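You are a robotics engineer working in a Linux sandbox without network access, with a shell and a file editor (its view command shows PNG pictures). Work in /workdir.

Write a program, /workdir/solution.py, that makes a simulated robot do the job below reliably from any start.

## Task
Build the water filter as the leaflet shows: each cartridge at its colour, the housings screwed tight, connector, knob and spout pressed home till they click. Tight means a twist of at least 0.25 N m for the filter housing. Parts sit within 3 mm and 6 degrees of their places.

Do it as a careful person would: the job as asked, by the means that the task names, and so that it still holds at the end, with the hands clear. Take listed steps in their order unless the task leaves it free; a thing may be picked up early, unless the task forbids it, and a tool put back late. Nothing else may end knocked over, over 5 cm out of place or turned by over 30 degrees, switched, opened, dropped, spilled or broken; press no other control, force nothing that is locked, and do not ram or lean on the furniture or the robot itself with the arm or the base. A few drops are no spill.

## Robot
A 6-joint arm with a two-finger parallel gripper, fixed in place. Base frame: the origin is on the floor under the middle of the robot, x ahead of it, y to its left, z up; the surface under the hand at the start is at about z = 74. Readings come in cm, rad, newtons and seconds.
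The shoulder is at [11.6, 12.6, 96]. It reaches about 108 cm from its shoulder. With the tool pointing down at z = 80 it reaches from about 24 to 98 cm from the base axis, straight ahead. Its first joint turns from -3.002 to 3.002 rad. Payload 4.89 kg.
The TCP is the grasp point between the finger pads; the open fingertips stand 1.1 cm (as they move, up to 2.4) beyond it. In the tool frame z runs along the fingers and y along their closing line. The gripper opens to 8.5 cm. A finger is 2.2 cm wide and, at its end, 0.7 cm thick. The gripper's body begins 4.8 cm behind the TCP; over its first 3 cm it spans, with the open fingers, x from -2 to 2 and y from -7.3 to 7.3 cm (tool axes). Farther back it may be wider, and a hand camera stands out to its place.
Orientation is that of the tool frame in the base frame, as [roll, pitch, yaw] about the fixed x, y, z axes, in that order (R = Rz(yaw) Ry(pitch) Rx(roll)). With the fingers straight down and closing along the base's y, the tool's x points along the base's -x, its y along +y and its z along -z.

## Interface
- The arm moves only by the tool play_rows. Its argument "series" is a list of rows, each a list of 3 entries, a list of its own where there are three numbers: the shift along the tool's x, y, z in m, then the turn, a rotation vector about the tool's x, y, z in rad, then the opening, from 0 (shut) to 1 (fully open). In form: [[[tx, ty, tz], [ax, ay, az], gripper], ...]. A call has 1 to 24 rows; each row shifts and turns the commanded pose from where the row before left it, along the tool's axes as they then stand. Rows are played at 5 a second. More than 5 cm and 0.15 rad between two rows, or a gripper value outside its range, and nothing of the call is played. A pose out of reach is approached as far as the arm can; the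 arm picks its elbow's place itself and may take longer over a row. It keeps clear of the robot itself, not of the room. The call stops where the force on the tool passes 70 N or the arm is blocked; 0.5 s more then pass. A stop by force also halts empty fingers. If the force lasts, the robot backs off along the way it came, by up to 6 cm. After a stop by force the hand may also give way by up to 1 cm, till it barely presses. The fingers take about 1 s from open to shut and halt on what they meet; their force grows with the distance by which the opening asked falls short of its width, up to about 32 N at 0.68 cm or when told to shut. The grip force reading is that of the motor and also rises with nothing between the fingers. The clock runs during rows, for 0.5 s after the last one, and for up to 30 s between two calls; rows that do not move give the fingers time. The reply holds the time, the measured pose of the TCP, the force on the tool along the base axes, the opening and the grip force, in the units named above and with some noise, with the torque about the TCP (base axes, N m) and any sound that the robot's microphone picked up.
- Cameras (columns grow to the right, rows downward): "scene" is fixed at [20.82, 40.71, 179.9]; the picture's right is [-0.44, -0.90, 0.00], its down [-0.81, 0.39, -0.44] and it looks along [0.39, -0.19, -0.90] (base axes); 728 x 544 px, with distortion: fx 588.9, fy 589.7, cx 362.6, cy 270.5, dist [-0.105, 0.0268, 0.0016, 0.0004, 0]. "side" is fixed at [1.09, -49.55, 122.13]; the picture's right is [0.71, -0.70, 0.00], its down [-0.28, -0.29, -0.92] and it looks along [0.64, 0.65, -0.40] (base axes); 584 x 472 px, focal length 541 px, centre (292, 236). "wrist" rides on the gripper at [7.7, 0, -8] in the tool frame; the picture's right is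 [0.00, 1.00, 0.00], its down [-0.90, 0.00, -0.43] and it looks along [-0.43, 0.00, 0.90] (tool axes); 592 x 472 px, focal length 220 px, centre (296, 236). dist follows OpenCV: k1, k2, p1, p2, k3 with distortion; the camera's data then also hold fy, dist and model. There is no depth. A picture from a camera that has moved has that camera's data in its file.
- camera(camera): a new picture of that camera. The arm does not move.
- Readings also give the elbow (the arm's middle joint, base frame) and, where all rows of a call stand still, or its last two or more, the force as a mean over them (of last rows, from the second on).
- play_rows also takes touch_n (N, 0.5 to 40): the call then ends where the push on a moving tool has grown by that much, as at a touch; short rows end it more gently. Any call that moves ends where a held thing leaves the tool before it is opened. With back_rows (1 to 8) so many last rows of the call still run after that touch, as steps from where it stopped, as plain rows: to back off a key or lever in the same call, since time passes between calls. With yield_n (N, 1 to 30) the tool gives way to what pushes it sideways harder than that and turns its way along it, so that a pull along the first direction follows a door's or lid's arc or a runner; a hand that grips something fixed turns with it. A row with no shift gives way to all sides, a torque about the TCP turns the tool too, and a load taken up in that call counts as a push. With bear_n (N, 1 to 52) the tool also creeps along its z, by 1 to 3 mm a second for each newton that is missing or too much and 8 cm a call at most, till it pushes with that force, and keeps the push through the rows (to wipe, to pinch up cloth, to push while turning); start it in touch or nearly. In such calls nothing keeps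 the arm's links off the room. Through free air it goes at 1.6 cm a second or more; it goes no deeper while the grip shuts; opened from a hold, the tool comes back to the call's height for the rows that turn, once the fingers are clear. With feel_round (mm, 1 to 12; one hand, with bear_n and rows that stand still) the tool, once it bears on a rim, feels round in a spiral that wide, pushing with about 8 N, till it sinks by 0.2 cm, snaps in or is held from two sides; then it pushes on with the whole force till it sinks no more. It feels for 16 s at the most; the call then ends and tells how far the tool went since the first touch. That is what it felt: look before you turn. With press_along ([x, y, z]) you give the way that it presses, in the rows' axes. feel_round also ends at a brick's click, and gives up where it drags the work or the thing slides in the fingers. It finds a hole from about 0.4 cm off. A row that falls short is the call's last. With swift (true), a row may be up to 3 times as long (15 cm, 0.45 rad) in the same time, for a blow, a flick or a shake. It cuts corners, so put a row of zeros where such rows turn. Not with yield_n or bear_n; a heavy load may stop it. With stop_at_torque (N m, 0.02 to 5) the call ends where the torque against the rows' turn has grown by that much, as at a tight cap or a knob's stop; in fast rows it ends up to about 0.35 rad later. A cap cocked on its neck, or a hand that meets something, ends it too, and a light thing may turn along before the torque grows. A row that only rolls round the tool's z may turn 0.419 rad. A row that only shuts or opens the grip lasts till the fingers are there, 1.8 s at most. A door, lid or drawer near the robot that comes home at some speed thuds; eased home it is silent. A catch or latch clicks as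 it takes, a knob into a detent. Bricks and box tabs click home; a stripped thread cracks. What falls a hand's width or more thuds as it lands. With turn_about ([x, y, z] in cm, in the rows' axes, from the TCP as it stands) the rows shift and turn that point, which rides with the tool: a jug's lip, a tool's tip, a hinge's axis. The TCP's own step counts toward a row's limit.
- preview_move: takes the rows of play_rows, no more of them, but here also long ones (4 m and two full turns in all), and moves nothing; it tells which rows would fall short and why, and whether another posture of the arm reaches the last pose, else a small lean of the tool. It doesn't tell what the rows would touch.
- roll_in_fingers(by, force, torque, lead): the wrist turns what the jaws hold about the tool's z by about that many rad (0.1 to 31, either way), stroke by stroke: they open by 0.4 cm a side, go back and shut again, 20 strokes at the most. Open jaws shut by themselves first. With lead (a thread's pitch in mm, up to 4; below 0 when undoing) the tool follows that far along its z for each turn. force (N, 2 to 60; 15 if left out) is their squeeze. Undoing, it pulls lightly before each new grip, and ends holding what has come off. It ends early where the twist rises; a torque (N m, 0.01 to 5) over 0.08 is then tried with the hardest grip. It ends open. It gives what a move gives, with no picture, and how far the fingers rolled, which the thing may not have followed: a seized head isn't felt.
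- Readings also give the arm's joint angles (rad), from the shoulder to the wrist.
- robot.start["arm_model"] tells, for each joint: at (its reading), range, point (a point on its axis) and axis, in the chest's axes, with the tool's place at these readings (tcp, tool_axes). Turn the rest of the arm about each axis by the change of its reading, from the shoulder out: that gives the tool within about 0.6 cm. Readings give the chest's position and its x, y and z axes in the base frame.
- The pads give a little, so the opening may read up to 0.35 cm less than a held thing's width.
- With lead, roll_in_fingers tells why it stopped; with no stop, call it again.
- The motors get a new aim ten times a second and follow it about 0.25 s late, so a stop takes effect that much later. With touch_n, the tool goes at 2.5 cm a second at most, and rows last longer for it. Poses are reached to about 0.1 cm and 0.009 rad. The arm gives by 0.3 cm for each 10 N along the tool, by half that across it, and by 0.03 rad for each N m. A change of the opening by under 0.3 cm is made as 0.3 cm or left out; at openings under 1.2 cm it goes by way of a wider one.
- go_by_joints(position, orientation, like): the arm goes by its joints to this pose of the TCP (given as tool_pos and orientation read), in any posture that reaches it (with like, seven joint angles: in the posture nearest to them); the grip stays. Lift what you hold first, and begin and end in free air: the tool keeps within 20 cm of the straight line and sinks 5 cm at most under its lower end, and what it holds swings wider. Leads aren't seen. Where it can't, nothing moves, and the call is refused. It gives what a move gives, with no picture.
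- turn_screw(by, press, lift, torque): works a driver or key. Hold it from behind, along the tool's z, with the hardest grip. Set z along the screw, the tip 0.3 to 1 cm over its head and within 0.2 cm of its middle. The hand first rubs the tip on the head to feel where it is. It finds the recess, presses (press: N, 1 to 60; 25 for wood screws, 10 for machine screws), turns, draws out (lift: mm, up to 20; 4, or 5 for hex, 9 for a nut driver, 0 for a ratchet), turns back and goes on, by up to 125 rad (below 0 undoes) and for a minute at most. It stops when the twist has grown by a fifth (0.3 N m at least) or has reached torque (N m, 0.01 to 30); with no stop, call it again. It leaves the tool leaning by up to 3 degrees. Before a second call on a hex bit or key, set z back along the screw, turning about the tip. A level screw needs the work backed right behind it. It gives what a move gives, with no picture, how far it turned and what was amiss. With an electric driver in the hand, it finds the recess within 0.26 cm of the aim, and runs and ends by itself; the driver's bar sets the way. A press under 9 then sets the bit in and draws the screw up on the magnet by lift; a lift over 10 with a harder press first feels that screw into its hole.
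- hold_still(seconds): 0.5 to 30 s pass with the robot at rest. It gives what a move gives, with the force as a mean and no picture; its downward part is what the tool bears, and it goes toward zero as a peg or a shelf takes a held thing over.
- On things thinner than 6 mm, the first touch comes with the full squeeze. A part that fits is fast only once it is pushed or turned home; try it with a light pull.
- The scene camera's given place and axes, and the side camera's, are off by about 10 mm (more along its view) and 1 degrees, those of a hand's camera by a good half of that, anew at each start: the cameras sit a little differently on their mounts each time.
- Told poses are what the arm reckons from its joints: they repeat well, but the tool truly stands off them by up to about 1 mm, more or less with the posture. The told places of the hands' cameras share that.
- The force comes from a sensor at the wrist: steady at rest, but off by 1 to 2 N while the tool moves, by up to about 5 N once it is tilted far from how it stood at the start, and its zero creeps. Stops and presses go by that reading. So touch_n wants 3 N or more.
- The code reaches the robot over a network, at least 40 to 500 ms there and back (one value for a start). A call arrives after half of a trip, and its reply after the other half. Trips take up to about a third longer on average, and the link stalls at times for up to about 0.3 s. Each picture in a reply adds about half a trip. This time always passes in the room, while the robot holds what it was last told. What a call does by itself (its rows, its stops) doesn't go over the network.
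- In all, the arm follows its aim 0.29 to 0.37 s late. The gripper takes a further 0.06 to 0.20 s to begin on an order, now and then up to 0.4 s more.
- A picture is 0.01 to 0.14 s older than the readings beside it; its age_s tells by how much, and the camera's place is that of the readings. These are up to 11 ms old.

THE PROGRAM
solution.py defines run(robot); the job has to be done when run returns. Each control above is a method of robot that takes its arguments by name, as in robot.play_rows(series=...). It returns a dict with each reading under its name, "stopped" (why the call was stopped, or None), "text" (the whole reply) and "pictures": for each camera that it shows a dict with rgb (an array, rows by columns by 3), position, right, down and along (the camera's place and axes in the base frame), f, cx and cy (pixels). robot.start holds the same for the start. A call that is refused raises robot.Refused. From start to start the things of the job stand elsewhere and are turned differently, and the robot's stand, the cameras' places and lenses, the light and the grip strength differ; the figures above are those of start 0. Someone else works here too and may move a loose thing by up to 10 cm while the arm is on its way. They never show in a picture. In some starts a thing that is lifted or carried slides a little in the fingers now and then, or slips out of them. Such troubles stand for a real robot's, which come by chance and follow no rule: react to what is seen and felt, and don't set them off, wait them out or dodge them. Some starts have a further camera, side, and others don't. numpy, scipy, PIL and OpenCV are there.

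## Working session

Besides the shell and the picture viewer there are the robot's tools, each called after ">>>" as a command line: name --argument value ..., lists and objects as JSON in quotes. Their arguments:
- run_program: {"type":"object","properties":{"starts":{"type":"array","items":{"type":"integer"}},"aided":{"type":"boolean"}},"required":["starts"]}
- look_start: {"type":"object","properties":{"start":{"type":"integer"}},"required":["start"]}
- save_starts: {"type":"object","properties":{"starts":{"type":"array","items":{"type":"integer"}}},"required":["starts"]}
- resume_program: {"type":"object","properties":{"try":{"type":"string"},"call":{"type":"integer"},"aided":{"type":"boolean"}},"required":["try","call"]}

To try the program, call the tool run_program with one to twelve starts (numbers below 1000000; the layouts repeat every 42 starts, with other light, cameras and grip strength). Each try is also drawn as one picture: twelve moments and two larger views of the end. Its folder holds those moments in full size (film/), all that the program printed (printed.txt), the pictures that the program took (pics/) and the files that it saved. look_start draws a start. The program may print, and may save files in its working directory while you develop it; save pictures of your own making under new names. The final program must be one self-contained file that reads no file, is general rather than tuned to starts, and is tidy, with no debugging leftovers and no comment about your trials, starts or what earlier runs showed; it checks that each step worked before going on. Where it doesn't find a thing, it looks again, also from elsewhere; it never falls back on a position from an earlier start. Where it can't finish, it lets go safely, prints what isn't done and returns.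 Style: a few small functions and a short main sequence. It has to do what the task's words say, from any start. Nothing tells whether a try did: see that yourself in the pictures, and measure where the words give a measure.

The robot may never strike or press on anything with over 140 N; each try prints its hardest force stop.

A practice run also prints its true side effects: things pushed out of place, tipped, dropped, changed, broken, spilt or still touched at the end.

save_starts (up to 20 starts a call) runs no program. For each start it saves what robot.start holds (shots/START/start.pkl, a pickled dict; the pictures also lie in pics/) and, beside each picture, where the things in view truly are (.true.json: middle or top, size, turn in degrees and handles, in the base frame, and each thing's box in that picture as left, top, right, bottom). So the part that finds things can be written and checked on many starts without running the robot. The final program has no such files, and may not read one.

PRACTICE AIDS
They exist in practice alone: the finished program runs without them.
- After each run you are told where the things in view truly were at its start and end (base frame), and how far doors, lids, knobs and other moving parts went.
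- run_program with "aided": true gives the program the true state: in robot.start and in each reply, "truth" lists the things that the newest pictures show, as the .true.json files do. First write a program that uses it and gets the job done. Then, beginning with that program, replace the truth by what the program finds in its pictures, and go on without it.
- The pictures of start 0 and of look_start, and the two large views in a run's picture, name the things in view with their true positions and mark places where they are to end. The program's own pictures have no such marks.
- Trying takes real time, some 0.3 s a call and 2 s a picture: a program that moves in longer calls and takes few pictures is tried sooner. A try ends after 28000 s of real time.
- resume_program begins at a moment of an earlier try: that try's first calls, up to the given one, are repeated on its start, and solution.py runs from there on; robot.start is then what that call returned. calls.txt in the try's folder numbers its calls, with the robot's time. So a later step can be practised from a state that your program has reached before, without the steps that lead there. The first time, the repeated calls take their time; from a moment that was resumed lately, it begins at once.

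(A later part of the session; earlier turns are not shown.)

```bash
cd /workdir; cat dev/src/60_look.py; cat dev/src/50_plan.py
```

```text
# ---------------------------------------------------------------- looking

class Job:
    """The arm, its camera's mount, the world as last seen, what is held (how, and for which pose on the base), and where
    lost parts have been looked for."""

    def __init__(self, robot):
        self.robot, self.arm, self.world = robot, Arm(robot), World()
        self.mount = inverse(self.arm.pose) @ camera_pose(robot.start["pictures"]["wrist"])
        self.held, self.grip, self.seat, self.facing_front = None, None, None, False
        self.surveys, self.searched = 0, []

    def snap(self):
        view = View(self.robot.camera(camera="wrist")["pictures"]["wrist"], self.arm.pose, self.mount, self.arm.opening)
        if self.held:
            self.held.pose = self.arm.pose @ self.grip
        if self.surveys:
            view.table = table_tint(self.world, view)
        return view

    def hand_points(self):
        points = finger_points(max(self.arm.opening, self.arm.asked))[::2]
        return np.vstack([points, apply(self.grip, self.held.shape.skin)]) if self.held else points

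    def travel(self, goal):
        task = self.world, self.arm.aim, goal, self.hand_points(), self.held
        low = self.held and plan_carry(*task)
        self.arm.move(*(low or plan_way(*task)), goal, smooth=bool(low))

    def look(self, place, eye):
        self.travel(plan_look(self.world, self.mount, place, eye, self.hand_points(), self.held))
        return self.snap()

    def look_round(self, place, height, offsets):
        """Pictures of a place from above it, offset by (away from the robot, to its left)."""
        axes = turn(bearing(place - SHOULDER) * Z)
        return [self.look(place, [*place[:2], TABLE + height] + axes @ [*offset, 0]) for offset in offsets]

    def peer(self, place, rotation, distance):
        """A picture with a place in its middle, from a height at which nothing can be in the way."""
        self.arm.move(drawn_in(pose(place - rotation @ apply(self.mount, distance * Z), rotation)))
        return self.snap()


BASE_SLACK = (1, 1, 0.15, 0.003, 0.003, 0.05)


def base_guesses(job):
    """Places where the base may be: first from the start's pictures, then all along the table."""
    pictures, table = job.robot.start["pictures"], Plan(pose(TABLE * Z), (25, -60), (95, 70), 0.6)
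    views = [View(pictures["wrist"], job.arm.pose, job.mount, job.arm.opening), View(pictures["scene"])]
    found = [find_wire(FURNISHINGS["base"][0], [view], table, np.arange(-2.9, 0, 0.05), 1.5) for view in views]
    return [frame[:3, 3] for frame, match in sorted(found, key=lambda f: -f[1]) if match] + [[60, y, TABLE] for y in (0, 30, -30)]


def calibrate(job, base, first):
    """Looks at the base from several sides, and so learns both its pose and how the camera sits on the hand."""
    wire, middle, yaw = FURNISHINGS["base"][0], apply(base, [-2, 0, 4]), bearing(base[:3, 1])
    views = [first] + [job.peer(middle, hand_down(yaw + swerve, lean), 26) for swerve, lean in ((-1.57, -0.3), (0, 0.25), (1.57, -0.3))]
    near = Plan(pose([*base[:2, 3], TABLE], base[:3, :3]), (-4.4, -4.4), (4.5, 4.5), 0.4)
    seen = [find_wire(wire, [view], near, np.arange(-0.1, 0.11, 0.025), 1.5) for view in views]
    if min(match for _, match in seen) < 0.3:
        return views, 0.0
    rows = np.vstack([np.c_[np.eye(3), -view.pose[:3, :3]] for view in views] + [10 * np.eye(6)[2]])
    found = np.linalg.lstsq(rows, np.r_[np.concatenate([frame[:3, 3] for frame, _ in seen]), 10 * TABLE], rcond=None)[0]
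    mount = job.mount @ pose(found[3:])
    for view in views:
        view.place(view.tool @ mount)
    base, match, mount = fit(BASE, pose(found[:3], base[:3, :3]), views, BASE_SLACK, (8, 6, 5, 4, 3, 2, 1.5), mount)
    if match > 0.5:
        job.world.frames["base"], job.mount = base, mount
    return views, match


def find_base(job):
    job.arm.move(drawn_in(shifted(job.arm.aim, max(TABLE + 32 - job.arm.aim[2, 3], 0) * Z)))
    for place in base_guesses(job):
        view = job.peer(np.array([*place[:2], TABLE + 4]), hand_down(bearing(place) / 2, -0.3), 38)
        around = Plan(pose([*place[:2], TABLE]), (-25, -30), (25, 30), 0.5)
        base, match = find_wire(FURNISHINGS["base"][0], [view], around, np.arange(-2.9, 0, 0.04), 1.5)
        if match > 0.45:
            views, match = calibrate(job, pose([*base[:2, 3], TABLE], turn(bearing(base[:3, 0]) * Z)), view)
            if match > 0.5:
                return views
    raise Setback("the filter's base was not found")


def survey(job):
    """Pictures of the whole work place from a safe height, each time from other places."""
    base, views = job.world.frames["base"] @ pose(min(job.surveys, 1) * 8 * heading(-1.9 * job.surveys)), []
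    places = [(-21, -6, -0.3), (-42, -6, -0.3)] + [(x, 12, 0) for x in (-42, -21, 0, 20, 38)] + [(x, -6, -0.3) for x in (38, 20, 0)]
    for x, y, lean in places:
        goal = drawn_in(pose(apply(base, [x, y, 24]), hand_down(bearing(base[:3, 1]), lean)))
        if not job.surveys:
            job.arm.move(goal)
        elif way_is_clear(job.world, [goal], job.hand_points(), None, 3):
            job.travel(goal)
        views.append(job.snap())
    job.surveys += 1
    return views


def find_furnishings(world, views):
    """Finds the boards, and the things beside them that the arm has to keep clear of."""
    regions = {"seal board": ((-50, -22), (-20, 28)), "spout board": ((20, -22), (50, 28)), "leaflet": ((-25, 5), (25, 32)),
               "basket": ((45, -22), (75, 28)), "wall": ((-85, 0), (-46, 1))}
    for name, (low, high) in regions.items():
        frame, match = find_wire(FURNISHINGS[name][0], views, Plan(world.frames["base"], low, high, 0.4), np.arange(-0.4, 0.41, 0.025))
        if match > 0.25:
            world.frames[name] = frame
    for view in views:
        view.table = table_tint(world, view)


def whole_table(world):
    return Plan(world.frames["base"], (-66, -38), (56, 42), 0.4)


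def take_stock(job):
    views = find_base(job) + survey(job)
    world = job.world
    world.frames["base"], _, job.mount = fit(BASE, world.frames["base"], views, BASE_SLACK, (5, 4, 4, 3, 3, 2, 1.5, 1.5), job.mount)
    find_furnishings(world, views)
    find_parts(world, views, whole_table(world))


def search_near(job, place):
    """Looks for the missing parts around a place."""
    views = job.look_round(place, 30, [(-8, 9), (2, 9), (2, -9), (-8, -9)])
    job.searched.append(place)
    forget_the_gone(job.world, views, [part for part in job.world.parts if level_distance(part.place, place) < 14])
    find_parts(job.world, views, Plan(pose([*place[:2], job.world.frames["base"][2, 3]]), (-20, -20), (20, 20), 0.4), place)


def search_everywhere(job, name):
    """Takes stock of the loose parts anew. Then combs some of the table closely, outward from where a part was lost."""
    world, views = job.world, survey(job)
    find_furnishings(world, views)
    world.parts = [part for part in world.parts if part.fitted or part.score > 0.6]
    forget_the_gone(world, views, world.parts)
    find_parts(world, views, whole_table(world))
    spots = apply(world.frames["base"], [[x, y, 0] for x in range(-52, 45, 16) for y in (-22, 0, 22)])
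    for _ in range(3):
        if not any(part.name == name and not part.fitted for part in world.parts):
            distances = [level_distance(spots, place) for place in job.searched or [world.frames["base"][:3, 3]]]
            search_near(job, spots[np.argmin(distances[0] + 20 * np.maximum(17 - np.array(distances), 0).sum(0))])


def forget_the_gone(world, views, parts):
    """Drops those of some loose parts that should be plain in the pictures but are not there. Returns them."""
    gone = []
    for part in [part for part in parts if not part.fitted and part.shape is not SPOUT]:
        middle = part.place[None]
        plain = [view for view in views if view.shows(apply(part.pose, part.shape.core)).all() and np.linalg.norm(view.eye - middle) < 38
                 and world.room(np.linspace(view.eye, part.place, 40)[:-2], part).min() > 0.3]
        if len(plain) > 1 and examine(part.name, part.pose, plain, world.covers(part.place, part)).score < 0.25:
            world.parts.remove(part)
            gone.append(part)
    return gone


def inspect(job, part, offsets):
    """Looks closely at a part and its neighbours. Returns the pictures, or None where something had been moved."""
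    world = job.world
    views = job.look_round(part.place, 21 + 0.6 * (part.place[2] - TABLE) + 8 * (part.shape is SPOUT), offsets)
    gone = forget_the_gone(world, views, [other for other in world.parts if other is not part])
    world.parts.remove(part)
    seen = polish(world, part, views)
    if seen.score < 0.55 and part.shape is not SPOUT:
        guesses = edge_guesses(world, part.shape, views, part.place, 2.5) + seat_guesses(world, part.name, part.place, 4)
        seen = best_of([seen] + best_fits(world, part.name, guesses, views))
    if part.name in HOLLOWS and abs(seen.axis[2]) > 0.7 and (hollowness(seen, views) > 0.25) != (seen.axis[2] < 0):
        seen.pose = seen.pose @ pose((part.shape.top + part.shape.bottom) * Z) @ FLIP
    if seen.score > (0.3 if part.name in SHINY else 0.45):
        part.pose, part.score = seen.pose, seen.score
        world.parts.append(part)
    else:
        gone.append(part)
    for lost in gone:
        if world.missing(lost.name):
            search_near(job, lost.place)
    return None if gone else views


def follow_base(job, views, slack=(0.1, 0.1, 0.05, 0.001, 0.001, 0.005), reaches=(4, 3, 2, 1.5), start=None):
    """Brings the base's pose and that of the parts on it up to date. Returns whether the pictures show it there."""
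    world, before = job.world, job.world.frames["base"]
    covers = [(part.shape, part.pose) for part in world.parts if np.linalg.norm(part.place - before[:3, 3]) < 25]
    base, match, _ = fit(BASE, before if start is None else start, views, slack, reaches, covers=covers)
    found = match > (0.6 if start is None else 0.5)
    if found:
        world.frames["base"] = base
        for part in world.parts:
            part.pose = base @ inverse(before) @ part.pose if part.fitted else part.pose
    return found


def refind_base(job):
    """Looks for the base around where it was. Returns the pictures."""
    before = job.world.frames["base"]
    views = job.look_round(before[:3, 3], 36, [(-6, 10), (-6, -10)])
    base, _ = find_wire(FURNISHINGS["base"][0], views, Plan(before, (-15, -15), (15, 15), 0.4), np.arange(-0.8, 0.81, 0.025))
    if base is None or not follow_base(job, views, BASE_SLACK, start=base):
        raise Setback("the filter's base was not seen")
    return views


def pad_axes(tool):
    """Three directions as columns: level along the pads, across them, and down along them."""
    level = unit(np.cross(tool[:3, 1], Z))
    return np.c_[level, tool[:3, 1], np.cross(tool[:3, 1], level)]


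def grip_slack(job, scale=1.0):
    """How far the held part may have moved in the fingers, as a covariance. The pads leave it mainly their own plane."""
    ways, free = pad_axes(job.arm.pose), 1.0 if job.held.shape is SEAL else 0.15
    pinch = apply(job.arm.pose, (tip_depth(job.arm.opening) - 1) * Z)
    axes = np.kron(np.eye(2), ways)
    axes[:3, 3:] = np.cross(ways.T, job.held.place - pinch).T
    return axes @ np.diag(np.square([0.05 * scale, 0.12 * free, 0.15 * scale, 0.04 * free, 0.04, 0.04 * free])) @ axes.T


def follow_grip(job, view):
    """Sees how the part sits in the fingers, and returns whether it did. That it has slid far, or that the spout has
    turned about its stem, is believed only where the picture is clearly for it."""
    part, (level, _, down) = job.held, pad_axes(view.tool).T
    best = kept = examine(part.name, part.pose, [view], slack=grip_slack(job), reaches=(7, 5, 4, 3, 2, 1.5))
    slid = [shifted(part.pose, aside * level + sag * down) for aside, sag in product((0, -0.5, 0.5), np.arange(-0.7, 2.5, 0.35))]
    spun = [part.pose @ pose(rotation=turn(spin * Z)) for spin in np.arange(-0.24, 0.25, 0.02) if part.shape is SPOUT]
    for guess in slid + spun:
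        option = examine(part.name, guess, [view], slack=grip_slack(job, 1.5), reaches=(5, 4, 3, 2, 1.5))
        option.score -= 0.5 * angle_between(option.axis, part.axis) + 0.2 * abs((option.place - part.place) @ level)
        option.score -= 0.3 * angle_between(guess[:3, 0], part.pose[:3, 0])
        shares = [share_on_pads(part.name, inverse(view.tool) @ option.pose, stretch) for stretch in KINDS[part.name].stretches]
        if option.score > max(best.score, 1.15 * kept.score + 0.05) and max(shares, default=0) > 0.15:
            best = option
    if best.score > 0.25:
        part.pose, job.grip = best.pose, inverse(view.tool) @ best.pose
    return best.score > 0.25


def sits_right(job, step, part, views):
    """Whether the pictures show a part at the place where a step leaves it, rather than hanging above that."""
    upright = swing(part.axis * np.sign(part.axis[2]), Z) @ part.pose[:3, :3]
    home = pose(apply(job.world.frames["base"], step.home), upright)
    covers, slack = job.world.covers(home[:3, 3], part), (0.15, 0.15, 0.3, 0.06, 0.06, 0.06)
    hanging = [examine(part.name, guess, views, covers, slack) for guess in seat_guesses(job.world, part.name, home[:3, 3], 1)[1:]]
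    seen = examine(part.name, home, views, covers, slack)
    seen = best_of([seen] + [other for other in hanging if other.score > seen.score + 0.07 and other.place[2] > home[2, 3] + 0.5])
    right = seen.score > 0.3 and np.linalg.norm(seen.place - home[:3, 3]) < 0.3 and abs(seen.axis[2]) > np.cos(0.09)
    part.pose = home if right or seen.score < 0.3 else seen.pose
    return right


def confirm(job, step, part, views):
    """Checks that a part sits right, with a closer look in doubt."""
    if sits_right(job, step, part, views):
        return True
    return sits_right(job, step, part, job.look_round(part.place, 20 + step.home[2], [(-7, 8), (-7, -8)]))


def audit(job):
    """Checks that the topmost part on each neck still sits right, unless it is a housing. If not, its step is open again."""
    views = refind_base(job)
    for neck in NECKS:
        stack = [part for part in job.world.parts if part.fitted and part.fitted.home[0] == neck[0]]
        for part in sorted(stack, key=lambda part: -part.place[2] - part.shape.top):
            if part.name == "housing" or confirm(job, part.fitted, part, views):
                break
            part.fitted = None


# ---------------------------------------------------------------- planning grips and ways

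HOVER = 6.0
SETTLING = 0.4  # How far a flat part may have to fall where the fingers reach the table before it.
TURNS = np.arange(24) * np.pi / 12
Grasp = namedtuple("Grasp", "cost part tool grip gap goal seats")


@lru_cache
def finger_points(opening):
    """Points on the fingers and the palm, in the tool frame."""
    points = [[x, y, -4.8] for x in (-2, 0, 2) for y in (0, 1, 2)] + [3.9 * heading(a) - 8.3 * Z for a in np.linspace(0, np.pi, 7)]
    for y0, z0, y1, z1, radius, width in gripper_links(opening):
        way = unit(np.array([0, y1 - y0, z1 - z0])) * radius
        middles = np.linspace([0, y0, z0] - way, [0, y1, z1], 6 if width < 1.2 else 4)
        points += [middle + side * np.cross(X, way) + x * X for middle in middles for side in (1, -1)
                   for x in np.linspace(-width, width, 5 if width < 1.2 else 3)]
    return np.vstack([points, np.array(points) * [1, -1, 1]])


def share_on_pads(name, grip, stretch):
    """How much of a strip along a stretch of a part's axis lies between the pads."""
    strip = np.array(list(product(np.linspace(*stretch, 40), np.linspace(-0.4, 0.4, 5))))
    points = grip[:3, 3] + strip @ [grip[:3, 2], np.cross(Y, grip[:3, 2])]
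    return np.mean((np.abs(points[:, 0]) < 1.05) & (points[:, 2] < tip_depth(KINDS[name].width)))


def grips(name, slant):
    """Poses of a part in the tool frame, with its axis slanted against the fingers, and how insecure each is."""
    kind, rotation, found = KINDS[name], hand_down(0, slant).T, []
    if name == "seal":
        found = [(pose((tip_depth(kind.width) - 0.03) * Z, turn(tip * X) @ rotation) @ pose(side * Y), 6 * abs(tip))
                 for tip, side in product((0.3, 0, -0.3), (-2.49, 2.49))]
    depths = (0.05, 0.15, 0.3, 0.45, 0.65, 0.9, 1.25, 1.65)
    for (rank, stretch), across, depth in product(enumerate(kind.stretches), (0, -0.4, 0.4, -0.75, 0.75), depths):
        grip = pose([across, 0, tip_depth(kind.width) - depth] - np.mean(stretch) * rotation[:, 2], rotation)
        share = share_on_pads(name, grip, stretch)
        if share > 0.5:
            found.append((grip, 5 * (1 - share) + 1.5 * across ** 2 + 0.2 * depth + 4 * rank))
    return np.array([grip for grip, _ in found]), np.array([cost for _, cost in found])


def body_clearance(world, tool, but=None):
    balls = arm_balls(tool)
    return (world.clearance(balls[:, :3], but, 10) - balls[:, 3]).min()


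def stance_costs(world, part, frame, holds, gap):
    """For each turn about the part's axis and each grip: how awkward the hand stands when the part is at the frame."""
    width, backs = KINDS[part.name].width, np.linalg.inv(holds)
    fingers = np.vstack([finger_points(width), finger_points(width + gap)])
    fingers = np.einsum("kij,nj->kni", backs[:, :3, :3], fingers) + backs[:, None, :3, 3]
    costs = np.full((len(TURNS), len(holds)), np.inf)
    for row, angle in list(zip(costs, TURNS))[::6 if part.shape is SPOUT else 1]:
        turned = frame @ pose(rotation=turn(angle * Z))
        tool = turned @ backs[len(backs) // 2]
        lean, above = angle_between(tool[:3, 2], -Z), shifted(tool, HOVER * Z)
        if lean > 1.0 or not reachable(tool, 2) or not reachable(shifted(above, 0.8 * heading(bearing(tool[:3, 3]))), 2):
            continue
        body = min(body_clearance(world, tool, part), body_clearance(world, above, part))
        if body > 0.8:
            points = apply(turned, fingers)
            shut, opened = (half.min(1) for half in np.split(part.shape.distance(fingers @ turn(angle * Z).T), 2, axis=1))
            usable = (opened > 0.1) & (world.clearance(points, part).min(1) > 0.11)
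            if part.shape is SPOUT:
                usable &= (shut > -0.12) & ((abs(np.sin(angle)) > 0.5) | (backs[:, 2, 3] < 11.6))
            if usable.any():
                spare = np.min([world.room(points[usable] + rise * Z, part).min(1) for rise in (0.8, 3.5)], axis=0)
                row[usable] = (np.where(spare > 0.11, 8 * np.maximum(0.9 - spare, 0) ** 2, np.inf) + 0.5 * max(3 - body, 0)
                               + 3 * lean ** 2 + 0.12 * roll_of(tool) ** 2)
    return costs


def bench(world, but):
    """Places on the table in front of the base, the roomiest first."""
    spots = apply(world.frames["base"], [[x, y, 0] for x in range(-20, 25, 4) for y in (-13, -17, -21)])
    spots[:, 2] = world.frames["base"][2, 3]
    room = world.room(spots + 2 * Z, but, 14)
    cramped = np.maximum(46 - np.hypot(*spots[:, :2].T), 0) ** 2 / 4
    return spots[np.argsort(cramped + 0.02 * np.linalg.norm(spots - but.place, axis=1) - room)]


def lying_poses(world, part, spot):
    """The ways of laying a part on its side at a spot, with the same side up as now."""
    side = pose(part.shape.radius * Z, turn(np.copysign(np.pi / 2, -part.pose[2, 0]) * Y)) @ pose(-part.shape.skin.mean(0))
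    frames = [pose(spot, turn(angle * Z)) @ side for angle in TURNS[::3]]
    return [frame for frame in frames if world.room(apply(frame, part.shape.skin), part).min() > 0.5]


def ways_on(world, part, step):
    """Yields (cost, slant, goal): the ways of taking a part to its seat, then of standing it on the bench, then of
    laying it there so that it can be stood up, then of taking it there upside down. The spout is best held aslant, so
    that its arc does not hide its foot. It can stand only in its socket, where it may first face any way."""
    slants = np.radians([sign * degrees for degrees in (0, 10, 20, 28, 35, 42, 50, 57, 70, 90, 110, 125) for sign in (1, -1)][1:])
    widest = {"housing": 0, "seal": 0, "connector": 0.9, "spout": 1.0}.get(part.name, 0.2 if part.shape is CARTRIDGE else 0.65)
    costs = 6 * np.abs(slants - 0.6) if part.shape is SPOUT else 2 * np.abs(slants)
    yield from ((costs[k], slants[k], seat_of(world, step)) for k in np.argsort(costs) if abs(slants[k]) <= widest)
    for spin in TURNS[6::6] if part.shape is SPOUT else ():
        yield from ((9.9, slant, seat_of(world, step) @ pose(rotation=turn(spin * Z))) for slant in slants if 0.8 < abs(slant) <= widest)
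    spots = bench(world, part)
    if part.shape not in (CONNECTOR, SPOUT):
        standing = pose(spots[part.snags % 4] + (SETTLING - part.shape.bottom) * Z)
        yield from ((10 + 10 * (part.axis[2] > 0.95), slant, standing) for slant in slants if abs(slant) < 1)
    for least, spot in zip((25, 40, 55, 70), () if part.shape is SEAL else spots[::3]):
        lying = lying_poses(world, part, spot)
        costs = [stance_costs(world, part, frame, grips(part.name, 0.99 if part.shape is SPOUT else 0.75)[0], 1.5).min() for frame in lying]
        yield from ((least + costs[k], slant, lying[k]) for k in np.argsort(costs) for slant in slants if abs(slant) > 0.7 and costs[k] < 15)
    if part.shape not in (SEAL, SPOUT):
        yield from ((90, np.pi + slant, pose(spots[0] + (SETTLING + part.shape.top) * Z) @ FLIP) for slant in slants if abs(slant) < 0.7)


def plan_grasp(world, part, step):
    """The best way to take hold of a part, with the pose that it is to be brought to. Only the spout's turn matters there.

    Where a part has given trouble, the choice is varied by chance.
    """
    whim = min(part.snags, 3) * np.random.default_rng(part.snags).random((len(TURNS), 1))
    frames = [part.pose, part.pose @ FLIP] if part.shape in (CARTRIDGE, SEAL) else [part.pose]
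    best, picks = Grasp(np.inf, part, None, None, None, None, False), {}
    for cost, slant, goal in ways_on(world, part, step):
        if cost >= best.cost:
            break
        holds, insecurity = grips(part.name, slant)
        for (gap, narrowness), (index, frame) in product(((1.5, 0), (0.8, 2)), enumerate(frames)):
            if len(holds) and cost + narrowness + insecurity.min() < best.cost:
                if (slant, gap, index) not in picks:
                    picks[slant, gap, index] = stance_costs(world, part, frame, holds, gap) + whim
                pick = picks[slant, gap, index] + cost + narrowness + insecurity
                if pick.min() < best.cost:
                    put = stance_costs(world, part, goal, holds, 0.8)
                    total = pick + (put if part.shape is SPOUT else put.min(0))
                    row, column = np.unravel_index(total.argmin(), total.shape)
                    if total.min() < best.cost:
                        tool = frame @ pose(rotation=turn(TURNS[row] * Z)) @ inverse(holds[column])
                        spin = 0 if part.shape is SPOUT else TURNS[put[:, column].argmin()] - TURNS[row]
                        best = Grasp(total.min(), part, tool, inverse(tool) @ frame, gap, goal @ pose(rotation=turn(spin * Z)), cost < 10)
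    return best


def poking(world, tip, way):
    """Yields tool poses that put the shut fingers' tip at a point and their back toward a direction, upright ones first."""
    for lean in [0 * Z] + [size * heading(angle) for size in (0.3, 0.6) for angle in TURNS[::3]]:
        tools = [pose(tip, turn(lean) @ hand_down(bearing(way) + side)) @ pose(-tip_depth(0) * Z) for side in (np.pi / 2, -np.pi / 2)]
        yield from (tool for tool in sorted(tools, key=lambda tool: abs(roll_of(tool)))
                    if reachable(tool, 2) and reachable(shifted(tool, 3 * Z)) and body_clearance(world, tool) > 1)


def nudges(world, part):
    """Yields (merit, fingertip, direction, whether it is on top) for pushing or dragging a part to where the hand has room."""
    skin, dice = apply(part.pose, part.shape.skin), np.random.default_rng(part.snags)
    low, high = skin[:, 2].min(), skin[:, 2].max()
    middle = np.array([*skin.mean(0)[:2], high])
    front = heading(bearing(bench(world, part)[0] - middle))
    for way in map(heading, TURNS):
        rooms = [world.room(skin + run * way + 0.2 * Z, part).min() for run in (0, 1, 2, 3)]
        if min(rooms) > min(rooms[0], 0) - 0.1:
            merit = 0.5 * world.room(middle + 3 * way + [Z, 8 * Z], part, 7).mean() + way @ front + dice.normal(0, 0.08 * part.snags)
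            yield merit - 1.6, skin[skin[:, 2] > high - 0.15].mean(0) - 0.2 * Z, way, True
            for share in (0.3, 0.5, 0.7, 0.85):
                depth = (1 - share) * (high - low)
                behind = ((skin[skin[:, 2] > high - depth - 0.3] - middle) @ way).min() - 1.1
                yield merit - share, middle + behind * way - depth * Z, way, False


def plan_nudge(world, part):
    """The start and the stroke of the best nudge that the hand has room for, or None."""
    for _, tip, way, on_top in sorted(nudges(world, part), key=lambda option: -option[0]):
        move = 3.5 * way - 0.15 * Z
        for start in poking(world, tip, way):
            fingers = apply(start, finger_points(0)) + np.array([0 * Z, 2 * Z, 4 * Z, move / 3, move / 1.5, move])[:, None]
            if (world.clearance(fingers, part).min() > 0.1 and (on_top or part.shape.distance(apply(inverse(part.pose), fingers[:3])).min() > 0.1)
                    and reachable(shifted(start, move), 2) and body_clearance(world, shifted(start, move)) > 1):
                return start, move
    return None


def way_is_clear(world, corners, points, but, margin=2.0):
    poses = corners[:1] + [step for a, b in zip(corners, corners[1:]) for step in line(a, b, 3.0, 0.25)]
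    return (world.clearance(np.array([apply(tool, points) for tool in poses]), but, margin + 1).min() > margin
            and all(reachable(tool) and body_clearance(world, tool, but) > margin for tool in poses[1:] or poses))


def plan_way(world, start, goal, points, but):
    """The corners of a way that lifts some points of the tool frame over everything, and keeps the arm clear."""
    front = apply(world.frames["base"], [0, -8, 0])
    for height in (12.5, 15, 18, 21, 25, 30, 36):
        ends = [drawn_in(shifted(tool, max(TABLE + height - apply(tool, points)[:, 2].min(), 0) * Z), 0.3) for tool in (start, goal)]
        middle = rolled([*front[:2], max(end[2, 3] for end in ends)], -Z, (roll_of(start) + roll_of(goal)) / 2)
        for corners in (ends, [ends[0], middle, ends[1]]):
            if way_is_clear(world, corners, points, but):
                return corners
    raise Setback("there is no clear way")


def low_poses(world, poses, points, but):
    """Sets poses as low as some points of the tool frame allow, with gentle slopes in between. None where that fails."""
    heights = []
    for tool in poses:
        lowest = apply(tool, points)[:, 2].min()
        options = (drawn_in(shifted(tool, (TABLE + height - lowest) * Z), 0.3) for height in np.arange(3.5, 22, 1.5))
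        heights.append(next((option[2, 3] for option in options if way_is_clear(world, [option], points, but, 3.0)), np.inf))
    heights = np.maximum(heights, [poses[0][2, 3]] + [0] * (len(poses) - 2) + [poses[-1][2, 3]])
    apart = np.abs(np.subtract.outer(range(len(poses)), range(len(poses))))
    heights = (heights - 3.0 * np.maximum(apart - 1, 0)).max(1)
    if np.isfinite(heights).all():
        way = [drawn_in(shifted(tool, (height - tool[2, 3]) * Z), 0.3) for tool, height in zip(poses, heights)]
        return way if way_is_clear(world, way, points, but) else None


def plan_carry(world, start, goal, points, but):
    """A slow and low way for a held part, so that it would fall neither far nor among the things on the base. May be None."""
    base = world.frames["base"]

    def risk(way):
        return sum(apply(tool, points)[:, 2].min() + 20 * all(np.abs(tool[:2, 3]) < [21, 8]) for tool in inverse(base) @ way)

    fronts = [apply(base, apply(inverse(base), tool[:3, 3]) * [1, 0, 1] - 12 * Y) for tool in (start, goal)]
    ways = [low_poses(world, [start] + line(start, goal, 2.5, via=via), points, but) for via in ([], fronts[1:], fronts)]
    return min(filter(None, ways), key=risk, default=None)


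def rest_pose(world):
    return pose(apply(world.frames["base"], [16, -14, 30]), hand_down(bearing(world.frames["base"][:3, 1])))


def plan_look(world, mount, place, eye, points, but=None):
    """A tool pose that puts the camera near the eye, if possible with the place in the upper part of its picture."""
    outward = bearing(place - SHOULDER)
    options = product((0, 0.6, -0.6, 1.2, -1.2), (0, -0.25, 0.25, 0.5, 0.75), (0, 3, 7, 12), (0, 4, 8, 13, 19))
    for swerve, lean, rise, pull in sorted(options, key=lambda o: 6 * abs(o[0]) + 4 * abs(o[1]) + o[2] + 0.8 * o[3]):
        rotation = hand_down(outward + swerve, lean)
        tool = pose(eye + rise * Z - pull * heading(outward) - rotation @ mount[:3, 3], rotation)
        right, down, depth = apply(inverse(tool @ mount), place)
        if abs(right) < 0.75 * depth and -0.7 * depth < down < 0 and reachable(tool) and way_is_clear(world, [tool], points, but, 3):
            return tool
    return rest_pose(world)
```

```bash
cd /workdir; cat dev/src/20_arm.py; cat dev/src/45_world.py; cat dev/x6.py; cat dev/mk.sh
```

```text
# ---------------------------------------------------------------- the arm

FULL_OPENING = 8.5
SHOULDER = np.array([6.0, 0.0, 96.0])
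REACH = 80.8
ROLL_LIMIT = 2.95
HAND_BALLS = np.array([[8.3, 0, -9.7, 2.6], [5.3, 0, -12, 1.6], [-5, 0, -11.3, 2.5]] + [[0, 0, z, 4.1] for z in (-12.5, -15, -18, -21)])


def tip_depth(opening):
    """How far the fingertips stand beyond the TCP."""
    return np.sqrt(5.75 ** 2 - (opening / 2 - 0.57) ** 2) - 3.3


def wrist_joints(place, pointing):
    """The middles of the three wrist joints, from the forearm out, for a TCP and the way that the fingers point."""
    last = place - 24.2 * pointing
    span = last - SHOULDER
    side = heading(bearing(span) - np.arcsin(13.4 / max(np.hypot(*span[:2]), 14)) + np.pi / 2)
    middle = last - 10 * unit(np.cross(pointing, side))
    return np.array([middle - 13.4 * side, middle, last])


def roll_of(goal):
    """The last joint's angle at a tool pose."""
    _, middle, last = wrist_joints(goal[:3, 3], goal[:3, 2])
    return np.arctan2((last - middle) @ goal[:3, 1], (middle - last) @ goal[:3, 0])


def rolled(place, pointing, roll):
    """The tool pose with the last joint at a given angle."""
    _, middle, last = wrist_joints(place, pointing)
    x = turn(roll * pointing) @ unit(middle - last)
    return pose(place, np.array([x, np.cross(pointing, x), pointing]).T)


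def overreach(goal):
    return np.linalg.norm(wrist_joints(goal[:3, 3], goal[:3, 2])[0] - SHOULDER) - REACH


def arm_balls(tool):
    """Balls (x, y, z, radius) that cover the hand's body and camera, the wrist and the forearm, in that order."""
    first, middle, last = wrist_joints(tool[:3, 3], tool[:3, 2])
    span = np.linalg.norm(first - SHOULDER)
    way, part = (first - SHOULDER) / span, (42.5 ** 2 - 39.2 ** 2 + span ** 2) / (2 * span)
    elbow = SHOULDER + part * way + np.sqrt(max(42.5 ** 2 - part ** 2, 0)) * unit(Z - way[2] * way)
    links = [last, 1.3 * last - 0.3 * middle, middle, 1.2 * middle - 0.2 * first, (middle + first) / 2, *np.linspace(first, elbow, 8)]
    return np.vstack([np.c_[apply(tool, HAND_BALLS[:, :3]), HAND_BALLS[:, 3]], np.c_[links, np.full(len(links), 5.5)]])


def reachable(goal, spare=0.0):
    """Whether the arm gets there, with some room to spare between its own links."""
    if not 16 + 4 * spare - REACH < overreach(goal) < 0 or abs(roll_of(goal)) > ROLL_LIMIT - 0.05 * spare:
        return False
    balls = arm_balls(goal)
    hand, forearm = balls[:len(HAND_BALLS)], balls[-8:]
    apart = np.linalg.norm(hand[:, None, :3] - forearm[:, :3], axis=2) - hand[:, 3:] - forearm[:, 3]
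    return apart.min() > 0.3 + 0.5 * spare and (np.hypot(*(balls[:-7] - [*SHOULDER, 0])[:, :2].T) - balls[:-7, 3]).min() > 11 + spare


def drawn_in(goal, spare=0.0):
    """The pose, drawn level toward the robot as far as the arm's reach asks."""
    while overreach(goal) > -spare and np.hypot(*goal[:2, 3]) > 40:
        goal = shifted(goal, -0.4 * heading(bearing(goal[:3, 3] - SHOULDER)))
    return goal


def line(start, goal, step=4.3, swivel=0.13, via=()):
    """Poses along a move, straight or by way of some places. The last joint turns evenly and so never passes its ends."""
    rolls = roll_of(start), roll_of(goal)
    tilt = turn_vector(swing(start[:3, 2], goal[:3, 2]))
    corners = np.array([start[:3, 3], *via, goal[:3, 3]])
    runs = np.r_[0, np.cumsum(np.linalg.norm(np.diff(corners, axis=0), axis=1))]
    count = int(runs[-1] / step) + 1
    while True:
        poses = [start] + [rolled([np.interp(share * runs[-1], runs, column) for column in corners.T], turn(share * tilt) @ start[:3, 2],
                                  rolls[0] + share * (rolls[1] - rolls[0])) for share in np.arange(1, count + 1) / count]
        widest = max(np.linalg.norm(turn_vector(a[:3, :3].T @ b[:3, :3])) for a, b in zip(poses, poses[1:]))
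        if widest <= swivel:
            return poses[1:]
        count = max(count + 1, int(count * widest / swivel))


class Arm:
    """Plays poses as rows, and keeps the commanded pose and the latest readings."""

    def __init__(self, robot):
        self.robot = robot
        self.asked, self.clicks = FULL_OPENING, 0
        self.read(robot.start)
        self.aim = self.pose

    def read(self, reply):
        self.reply = reply
        self.pose = pose(reply["tool_pos"], Rotation.from_euler("xyz", reply["orientation"]).as_matrix())
        self.opening, self.twist = reply["opening"], reply["wrist_torque"][2]
        self.clicks += "snap" in reply["text"] or "click" in reply["text"]

    def play(self, poses, **options):
        """Plays one row for each pose. Returns why it stopped, or None."""
        for first in range(0, len(poses), 24):
            rows = []
            for goal in poses[first:first + 24]:
                change = inverse(self.aim) @ goal
                rows.append([(change[:3, 3] / 100).tolist(), turn_vector(change[:3, :3]).tolist(), float(self.asked / FULL_OPENING)])
                self.aim = goal
            self.read(self.robot.play_rows(series=rows, **options))
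            stop, pressed = self.reply["stopped"], np.linalg.norm(self.reply["contact_force"]) > 12
            astray = np.linalg.norm(self.pose[:3, 3] - self.aim[:3, 3]) > 0.8 or np.abs(self.pose - self.aim)[:3, :3].max() > 0.03
            if stop or "bear_n" in options:
                self.aim, astray = self.pose, False
            elif not pressed:
                self.aim = between(self.aim, self.pose, 1.0 if astray else 0.6)
            if stop or astray:
                return stop or "the arm fell short"
        return None

    def move(self, *goals, smooth=False):
        """Goes through free air, smoothly or with a short rest at each corner."""
        poses = [self.aim]
        for goal in goals:
            if not np.allclose(goal, poses[-1], atol=1e-3):
                poses += line(poses[-1], goal) + [goal] * (not smooth or goal is goals[-1])
        stop = self.play(poses[1:] or poses)
        if stop:
            raise Setback(f"a move was cut short ({stop})")

    def settle(self, goal):
        """Goes to a pose, and corrects what is left of the arm's own error."""
        self.move(goal)
        if np.linalg.norm((self.pose - goal)[:2, 3]) > 0.06:
            self.move(goal)

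    def feel(self, goal, force, step=0.5):
        """Goes slowly toward a pose. Returns whether something met the hand on the way."""
        return bool(self.play(line(self.aim, goal, step) + [goal], touch_n=force))

    def roll(self, angle, pace, **options):
        """Turns the tool about its own axis."""
        count = int(abs(angle) / pace) + 1
        return self.play([self.aim @ pose(rotation=turn(angle * k / count * Z)) for k in range(1, count + 1)], **options)

    def grip(self, opening):
        self.asked = min(opening, FULL_OPENING)
        self.play([self.aim])


class Part:
    """A part with its pose, how well the pictures bore that out, the step in which it was fitted, how often it has
    been in the way of that, and how far it has been screwed."""

    def __init__(self, name, frame, score=0.0):
        self.name, self.shape, self.pose, self.score = name, KINDS[name].shape, frame, score
        self.fitted, self.snags, self.turned = None, 0, 0.0

    @property
    def place(self):
        return self.pose[:3, 3]

    @property
    def axis(self):
        return self.pose[:3, 2]


class World:
    """Where the furnishings and the parts are believed to be, and where the fingers have reached for a part in vain."""

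    def __init__(self):
        self.frames, self.parts, self.misses = {}, [], []

    def missing(self, name):
        return KINDS[name].count - sum(part.name == name for part in self.parts)

    def solids(self, but=None):
        fixed = [(shape, frame @ place) for name, frame in self.frames.items() for shape, place in FURNISHINGS[name][1]]
        return fixed + [(SPOUT_BOX if part.shape is SPOUT else part.shape, part.pose) for part in self.parts if part is not but]

    def room(self, points, but=None, most=1.5):
        """The distance from each point to the nearest thing other than the table."""
        low, high = points.reshape(-1, 3).min(0), points.reshape(-1, 3).max(0)
        room = np.full(points.shape[:-1], float(most))
        for shape, frame in self.solids(but):
            back = inverse(frame)
            if shape.distance(apply(back, (low + high) / 2)) < np.linalg.norm(high - low) / 2 + most:
                room = np.minimum(room, shape.distance(apply(back, points)))
        return room

    def clearance(self, points, but=None, most=1.5):
        return np.minimum(self.room(points, but, most), points[..., 2] - self.frames["base"][2, 3])

    def vacant(self, part):
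        """Whether no known part stands where a newly seen one would."""
        return all(np.linalg.norm(part.place - other.place) > 1.2 for other in self.parts)

    def off_leaflet(self, points):
        """How near some points come to the leaflet."""
        if "leaflet" not in self.frames:
            return np.inf
        block, frame = FURNISHINGS["leaflet"][1][0]
        return block.distance(apply(inverse(self.frames["leaflet"] @ frame), points)).min(initial=np.inf)

    def covers(self, place, but=None, within=9):
        """The round things around a place."""
        return [(shape, frame) for shape, frame in self.solids(but)
                if isinstance(shape, Lathe) and level_distance(frame[:3, 3], place) < within]

    def ground(self, points):
        """The height over the table of what a part would lie on at these places."""
        height = np.zeros(points.shape[:-1])
        for name in [name for name in ("seal board", "spout board", "base") if name in self.frames]:
            block = FURNISHINGS[name][1][0][0]
            inside = (np.abs(apply(inverse(self.frames[name]), points)[..., :2]) < block.half[:2]).all(-1)
            height[inside] = 2 * block.half[2]
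            if name == "seal board":
                height[inside & (np.abs(apply(inverse(self.frames[name]), points)[..., 1] + 8) < 3.2)] += RAIL
        return height


def seat_of(world, step):
    """Where the hand lets go of a step's part. A seal falls the last bit, and a housing is screwed down from there."""
    return world.frames["base"] @ pose(step.home + step.early * Z)


def tints(view, pixels):
    logs = np.log(sample(view.image, pixels) ** 2 + 0.02)
    return np.stack([logs[..., 0] - logs[..., 1], logs[..., 2] - logs[..., 1], logs.mean(-1)], -1)


def table_tint(world, view):
    """The tint that the bare table has in a picture."""
    points = Plan(pose([*view.eye[:2], TABLE]), (-36, -36), (36, 36), 1.5).points.reshape(-1, 3)
    height = world.ground(points)
    points = points + np.outer(height, Z)
    bare = view.shows(points) & (world.room(points + 2 * Z) > 0.9) & (np.hypot(*(points - view.eye)[:, :2].T) < 1.2 * (view.eye[2] - TABLE))
    found = tints(view, view.project(points[bare])) - np.outer(height[bare], BOARD_TINT)
    warmth = found[:, 0] - found[:, 1]
    return np.median(found[warmth >= np.percentile(warmth, 30)], axis=0) if len(found) > 10 else np.array([0.25, -0.25, -1.0])


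def likeness(name, tint):
    """How likely a tint beside the table's belongs to a kind of part rather than to wood."""
    kind, warmth, cast = KINDS[name], tint[..., 0] - tint[..., 1], tint[..., 0] + tint[..., 1]
    own = np.exp(-0.5 * (((tint - kind.tint) / kind.spread) ** 2).sum(-1))
    wood = np.exp(-0.5 * ((np.maximum(np.abs(warmth + 0.06) - 0.06, 0) / 0.05) ** 2 + (cast / 0.1) ** 2))
    return own / (own + wood + 0.05)


def postures(shape):
    """The ways in which a part may rest at the origin, in groups: on an end, on its side, leaning on an edge."""
    slim = shape.top - shape.bottom > 2 * shape.radius
    groups = [[pose(-shape.bottom * Z)], [along(shape.radius * Z, heading(angle)) for angle in np.arange(16) * np.pi / 16]]
    lift = 0.42 * shape.radius - 0.9 * shape.bottom
    return groups if slim else groups + [[pose(lift * Z, turn(0.43 * heading(angle))) for angle in np.arange(8) * np.pi / 4]]


LEVELS = np.array([0.3, 0.9, 1.4, 2.0, 2.8, 4.0, 6.0, 8.0])


def colour_evidence(world, views, plan, names):
    """For each kind, how much the places at each level over the ground look like it from all sides."""
    ground = plan.points + world.ground(plan.points)[..., None] * Z
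    evidence = np.zeros((len(names), len(LEVELS), *plan.shape), np.float32)
    for index, level in enumerate(LEVELS):
        points, total, count = ground + level * Z, evidence[:, index], np.full(plan.shape, 0.1)
        for view in views:
            distance = np.linalg.norm(points - view.eye, axis=2)
            seen = view.shows(points) & (distance < 2 * (view.eye[2] - TABLE))
            weight = (25 / np.maximum(distance[seen], 20)) ** 2
            tint = tints(view, view.project(points[seen])) - view.table
            count[seen] += weight
            for layer, name in zip(total, names):
                layer[seen] += weight * likeness(name, tint)
        total /= count
    return dict(zip(names, evidence))


def template_merit(shape, rest, evidence, cell):
    """For each place: the evidence inside the upper half of a part that rests there, less that around it."""
    steps = np.arange(-16, 17) * cell
    levels = np.flatnonzero(LEVELS > 0.7 * rest[2, 3])
    z, y, x = np.meshgrid(LEVELS[levels], steps, steps, indexing="ij")
    distance = shape.distance(apply(inverse(rest), np.stack([x, y, z], -1)))
    inside = distance < 0
    used = np.flatnonzero(inside.any((1, 2)))
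    gap = np.array([ndimage.distance_transform_edt(~inside[k]) * cell for k in used])
    around = (gap > 0.5) & (gap < 1.3)
    kernels = inside[used] / inside.sum() - 0.8 * around / around.sum()
    return sum(cv2.filter2D(evidence[level], -1, kernel, borderType=cv2.BORDER_REPLICATE) for level, kernel in zip(levels[used], kernels))


def colour_guesses(world, name, evidence, plan):
    """Poses at which the colours speak for a part."""
    kind, found = KINDS[name], []
    ground = plan.points + world.ground(plan.points)[..., None] * Z
    vacant = world.room(ground + 1.5 * Z) > 0
    for rests in postures(kind.shape):
        merit = np.array([template_merit(kind.shape, rest, evidence, plan.cell) for rest in rests])
        for _, (row, column) in plan.peaks(merit.max(0) * vacant - 0.08, 1.5, world.missing(name) + 2):
            for rest in [rests[k] for k in np.argsort(-merit[:, row, column])[:2]]:
                frame = pose(ground[row, column], plan.frame[:3, :3]) @ rest
                found += [frame, frame @ FLIP][:1 + kind.shape.ends_differ]
    return found


def holder_guesses(world):
    """Poses of the spout in its holder or loose in its socket, turned any way."""
    holders = [world.frames[name] @ pose(place) for name, place in (("spout board", SPOUT_HOLDER), ("base", STEPS[-1].home)) if name in world.frames]
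    return [holder @ pose(rotation=turn(yaw * Z) @ turn(0.06 * X)) for holder in holders for yaw in np.arange(0, 2 * np.pi, 0.2)]


def seat_guesses(world, name, place, span):
    """Poses of a part that rests loosely on one of its seats near a place. A seal may also hang there on one side."""
    guesses = [pose(step.home + step.early * (name == "housing") * Z) for step in STEPS if step.name == name and not step.push]
    if name == "seal":
        guesses += [pose(neck - 0.45 * Z, turn(0.27 * heading(k * np.pi / 4))) for neck in NECKS for k in range(8)]
    return [guess for guess in world.frames["base"] @ np.reshape(guesses, (-1, 4, 4)) if level_distance(guess[:3, 3], place) < span]


def edge_maps(view):
    """For eight directions: how near each pixel is to an edge that runs across that direction."""
    down, right = np.gradient(cv2.GaussianBlur(view.image, (0, 0), 0.7), axis=(0, 1))
    size = np.sqrt((right ** 2 + down ** 2).sum(2))
    shares = [((right * np.cos(angle) + down * np.sin(angle)) ** 2).sum(2) / (size ** 2 + 1e-9) for angle in np.arange(8) * np.pi / 8]
    strengths = [np.float32(share ** 3 * size / (size + 0.015)) for share in shares]
    return np.array([cv2.GaussianBlur(cv2.dilate(strength, np.ones((3, 3))), (0, 0), 1.0) * view.free for strength in strengths])


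def outline_merit(shape, rest, places, slopes, view, edges):
    """How well a shape's outline meets a picture's edges where it rests at each of many places, with a slope for each."""
    middle = places[len(places) // 2]
    points, tangents = (column[::len(column) // 40 + 1] for column in shape.outline(apply(inverse(rest), view.eye - middle))[:2])
    ways = view.project(middle + apply(rest, points + 0.01 * tangents)) - view.project(middle + apply(rest, points))
    facing = np.round(np.arctan2(ways[:, 0], -ways[:, 1]) * 8 / np.pi).astype(int) % 8
    points = places[:, None] + apply(rest, points) + (slopes @ apply(rest, points).T)[..., None] * Z
    pixels = (view.project(points) + 0.5).clip(0, np.array(edges.shape[:0:-1]) - 1).astype(int)
    return edges[facing, pixels[..., 1], pixels[..., 0]].mean(1)


def attitudes(shape):
    """The ways in which a fallen part may have come to lie."""
    if shape is SPOUT:
        return [turn(yaw * Z) @ turn(side * np.pi / 2 * Y) for yaw in np.arange(0, 2 * np.pi, 0.07) for side in (1, -1)]
    rises = np.linspace(1, -1 if shape.ends_differ else 0, min(int(30 * (shape.top ** 2 + shape.radius ** 2)), 240))
    return [swing(Z, np.sqrt(1 - rise ** 2) * heading(2.4 * k) + rise * Z) for k, rise in enumerate(rises)]


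def edge_guesses(world, shape, views, place, span):
    """Lets a shape rest in every attitude all round a place, the spout at the slope that brings it lowest. Returns the
    poses at which its outline best meets edges."""
    frame = pose([*place[:2], world.frames["base"][2, 3]])
    plan, wide = Plan(frame, (-span, -span), (span, span), 0.4), Plan(frame, (-span - 14, -span - 14), (span + 14, span + 14), 0.2)
    tops = np.max([(world.room(wide.points + level * Z) < 0) * (level + 0.1) for level in np.arange(0.1, 13, 0.2)], axis=0)
    spots, maps = plan.points.reshape(-1, 3), [edge_maps(view) for view in views]
    grades = np.array([[x, y, 0] for x, y in product((0, -0.08, 0.08, -0.18, 0.18, -0.32, 0.32) if shape is SPOUT else (0,), repeat=2)])
    rests, tried = [pose(rotation=rotation) @ pose(-shape.core.mean(0)) for rotation in attitudes(shape)], []
    for rest in rests:
        skin = apply(rest, shape.skin)
        cells = ((spots[:, :2] + skin[:, None, :2] - wide.points[0, 0, :2]) / wide.cell + 0.5).astype(int)
        under = np.float32(tops[cells[..., 1], cells[..., 0]])
        heights = np.array([(under - np.float32(skin @ (Z + grade))[:, None]).max(0) for grade in grades])
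        places, slopes = spots + np.outer(heights.min(0), Z), grades[heights.argmin(0)]
        tried.append(np.c_[places, slopes, sum(outline_merit(shape, rest, places, slopes, *seen) for seen in zip(views, maps))])
    tried = np.reshape(tried, (len(rests), *plan.shape, 7))
    return [along(tried[k, row, column, :3], Z - tried[k, row, column, 3:6]) @ rests[k]
            for _, (row, column) in plan.peaks(tried[..., 6].max(0), 0.8, 20) for k in np.argsort(-tried[:, row, column, 6])[:3]]


def near_views(views, points, count=5):
    seen = [view for view in views if view.shows(points).mean() > 0.35]
    return sorted(seen, key=lambda view: np.linalg.norm(view.eye - points.mean(0)))[:count]


def colour_match(name, frame, views, covers=()):
    points = apply(frame, KINDS[name].shape.core)
    shown = [points[view.shows(points + 0.5 * unit(view.eye - points), covers)] for view in views]
    seen = [likeness(name, tints(view, view.project(some)) - view.table) for view, some in zip(views, shown)]
    return np.concatenate(seen).mean() if sum(map(len, seen)) else 0.0


def examine(name, guess, views, covers=(), slack=(0.7, 0.7, 0.4, 0.2, 0.2, 0.2), reaches=(6, 5, 4, 3, 2, 1.5)):
    """Fits a part near a guess, and scores it by edges and colours."""
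    views = near_views(views, apply(guess, KINDS[name].shape.core))
    if not views:
        return Part(name, guess)
    frame, match, _ = fit(KINDS[name].shape, guess, views, slack, reaches, covers=covers)
    return Part(name, frame, match * np.sqrt(colour_match(name, frame, views, covers)))


def appraise(world, name, guess, views, **options):
    """Examines a part that is not yet in the world. Its score falls where it would sink into things or float, where it
    may be a drawing on the leaflet, and where it is doubtful and the fingers have missed it before."""
    views = [view for view in views if world.off_leaflet(np.linspace(guess[:3, 3], view.eye, 40)) > 0]
    part = examine(name, guess, views, world.covers(guess[:3, 3]), **options)
    skin = apply(part.pose, part.shape.skin)
    gap = world.clearance(skin).min()
    part.score *= np.clip(1.3 + gap, 0.3, 1) * np.clip(1.5 - gap, 0.7, 1)
    if name in SHINY and world.off_leaflet(skin[skin[:, 2] > TABLE + 2]) < 1:
        part.score *= 0.4
    if part.score < 0.72 and part.shape not in (SEAL, SPOUT):
        part.score *= 0.75 ** sum(missed == name and np.linalg.norm(place - part.place) < 2.5 for missed, place in world.misses)
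    return part


def best_of(parts):
    return max(parts, key=lambda part: part.score)


def straighten(world, part, views):
    """Sets a part straight that seems to rest on level ground, unless the pictures speak against that."""
    rotation, spout = part.pose[:3, :3], part.shape is SPOUT
    if spout and abs(rotation[2, 0]) > 0.95:
        rotation = swing(rotation[:, 0], rotation[2, 0] * Z) @ rotation
    elif not spout and (abs(part.axis[2]) > 0.8 or part.shape in (CAP, KNOB, COLLAR) and abs(part.axis[2]) < 0.25):
        rotation = swing(Z, unit(part.axis * (Z if abs(part.axis[2]) > 0.8 else X + Y)))
    else:
        return part
    heights = world.ground(apply(part.pose, SPOUT.skin) if spout else circle(part.place, part.shape.radius - 0.2, 16)[0])
    height = world.frames["base"][2, 3] + heights.max() - (part.shape.skin @ rotation[2]).min() - 0.1 * spout
    if abs(part.place[2] - height) > (1.5 if spout else 0.4) or np.mean(heights == heights.max()) <= 0.5:
        return part
    level, slack = pose([*part.place[:2], height], rotation), (0.3, 0.3, 0.05, 0.002, 0.002, 0.1)
    straight = appraise(world, part.name, level, views, slack=slack, reaches=(6, 5, 4, 3, 2, 1.5)[0 if spout else 3:])
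    return straight if straight.score > 0.88 * part.score else part


def polish(world, part, views):
    """The best of several fits that begin around a part's pose, either way round. A collar on its rim mirrors too much for that."""
    dice, shape = np.random.default_rng(0), part.shape
    part, middle = appraise(world, part.name, part.pose, views), pose(shape.core.mean(0) * (shape is SPOUT))
    for trial in range(1, 7) if shape is SPOUT else range(13):
        jolt = pose(dice.normal(0, 0.3, 3), turn(dice.normal(0, 0.05 if shape is SPOUT else 0.15, 3))) if trial % 12 else pose()
        guess = part.pose @ middle @ jolt @ inverse(middle)
        flipped = trial % 3 == 0 and shape.ends_differ and (shape is not COLLAR or abs(part.axis[2]) > 0.3)
        part = best_of([part, appraise(world, part.name, guess @ FLIP if flipped else guess, views)])
    return straighten(world, part, views)


def hollowness(part, views):
    """How much darker the upper face of a cap or knob is inside the rim of its hollow than on that rim."""
    face = part.shape.top if part.axis[2] > 0 else part.shape.bottom
    inner, outer = (apply(part.pose, circle(face * Z, radius, 32)[0]) for radius in HOLLOWS[part.name])
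    return np.median([tints(view, view.project(outer))[:, 2] - tints(view, view.project(inner))[:, 2] for view in views])


def best_fits(world, name, guesses, views):
    """The best distinct fits for a kind of part, one more than are missing."""
    ranked = sorted((appraise(world, name, guess, views) for guess in guesses), key=lambda part: -part.score)
    distinct = [part for k, part in enumerate(ranked) if all(np.linalg.norm(part.place - other.place) > 1.5 for other in ranked[:k])]
    likely = [part for part in distinct if part.score > 0.2 and world.vacant(part)]
    return [best_of([part, polish(world, part, views)]) for part in likely[:world.missing(name) + 1]]


def find_parts(world, views, plan, fallen=None):
    """Adds to the world the missing parts that the pictures show on a plan. Around a place, they may lie anyhow."""
    names = [name for name in KINDS if world.missing(name)]
    evidence = colour_evidence(world, views, plan, names)
    for name in names:
        shape = KINDS[name].shape
        guesses = holder_guesses(world) if shape is SPOUT else colour_guesses(world, name, evidence[name], plan)
        found = best_fits(world, name, guesses + seat_guesses(world, name, plan.frame[:3, 3], 20), views)
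        if fallen is not None and all(part.score < 0.65 for part in found):
            found += best_fits(world, name, edge_guesses(world, shape, views, fallen, 15), views)
        for part in sorted(found, key=lambda option: -option.score):
            if part.score > (0.35 if fallen is None or shape is SPOUT else 0.45) and world.missing(name) and world.vacant(part):
                world.parts.append(part)

DICE=[None]; LEFT={}
_move=Arm.move
def move(arm,*goals,**kw):
    job=JOB[0]
    if job.held and DICE[0] is None:
        DICE[0]=np.random.default_rng(int(abs(job.mount[0,3])*1e6)); LEFT['spout']=1
    if job.held and TAG[0]=='line_up' and len(goals)>2 and LEFT.get(job.held.name,0)>0:
        poses=[arm.aim]
        for goal in goals:
            if not np.allclose(goal,poses[-1],atol=1e-3): poses+=line(poses[-1],goal)
        if len(poses)>4:
            LEFT[job.held.name]-=1; k=DICE[0].integers(2,len(poses)-1)
            if arm.play(poses[1:k]): raise Setback('cut short before the test drop')
            w=arm.asked; arm.asked=min(arm.opening+2,8.5); arm.play(poses[k:k+3]); arm.asked=w
            log(now(),'TESTDROP',job.held.name,loc(poses[k][:3,3])); e=Setback('test drop'); e.told=1; raise e
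    return _move(arm,*goals,**kw)
Arm.move=move
#!/bin/bash
# mk.sh [experiment]: dev build with logging hooks
cd /workdir; cat dev/src/*.py $@ dev/hooks.py > solution.py; python3 -c "import ast;ast.parse(open('solution.py').read())"; python3 -m pyflakes solution.py 2>/dev/null | head
```

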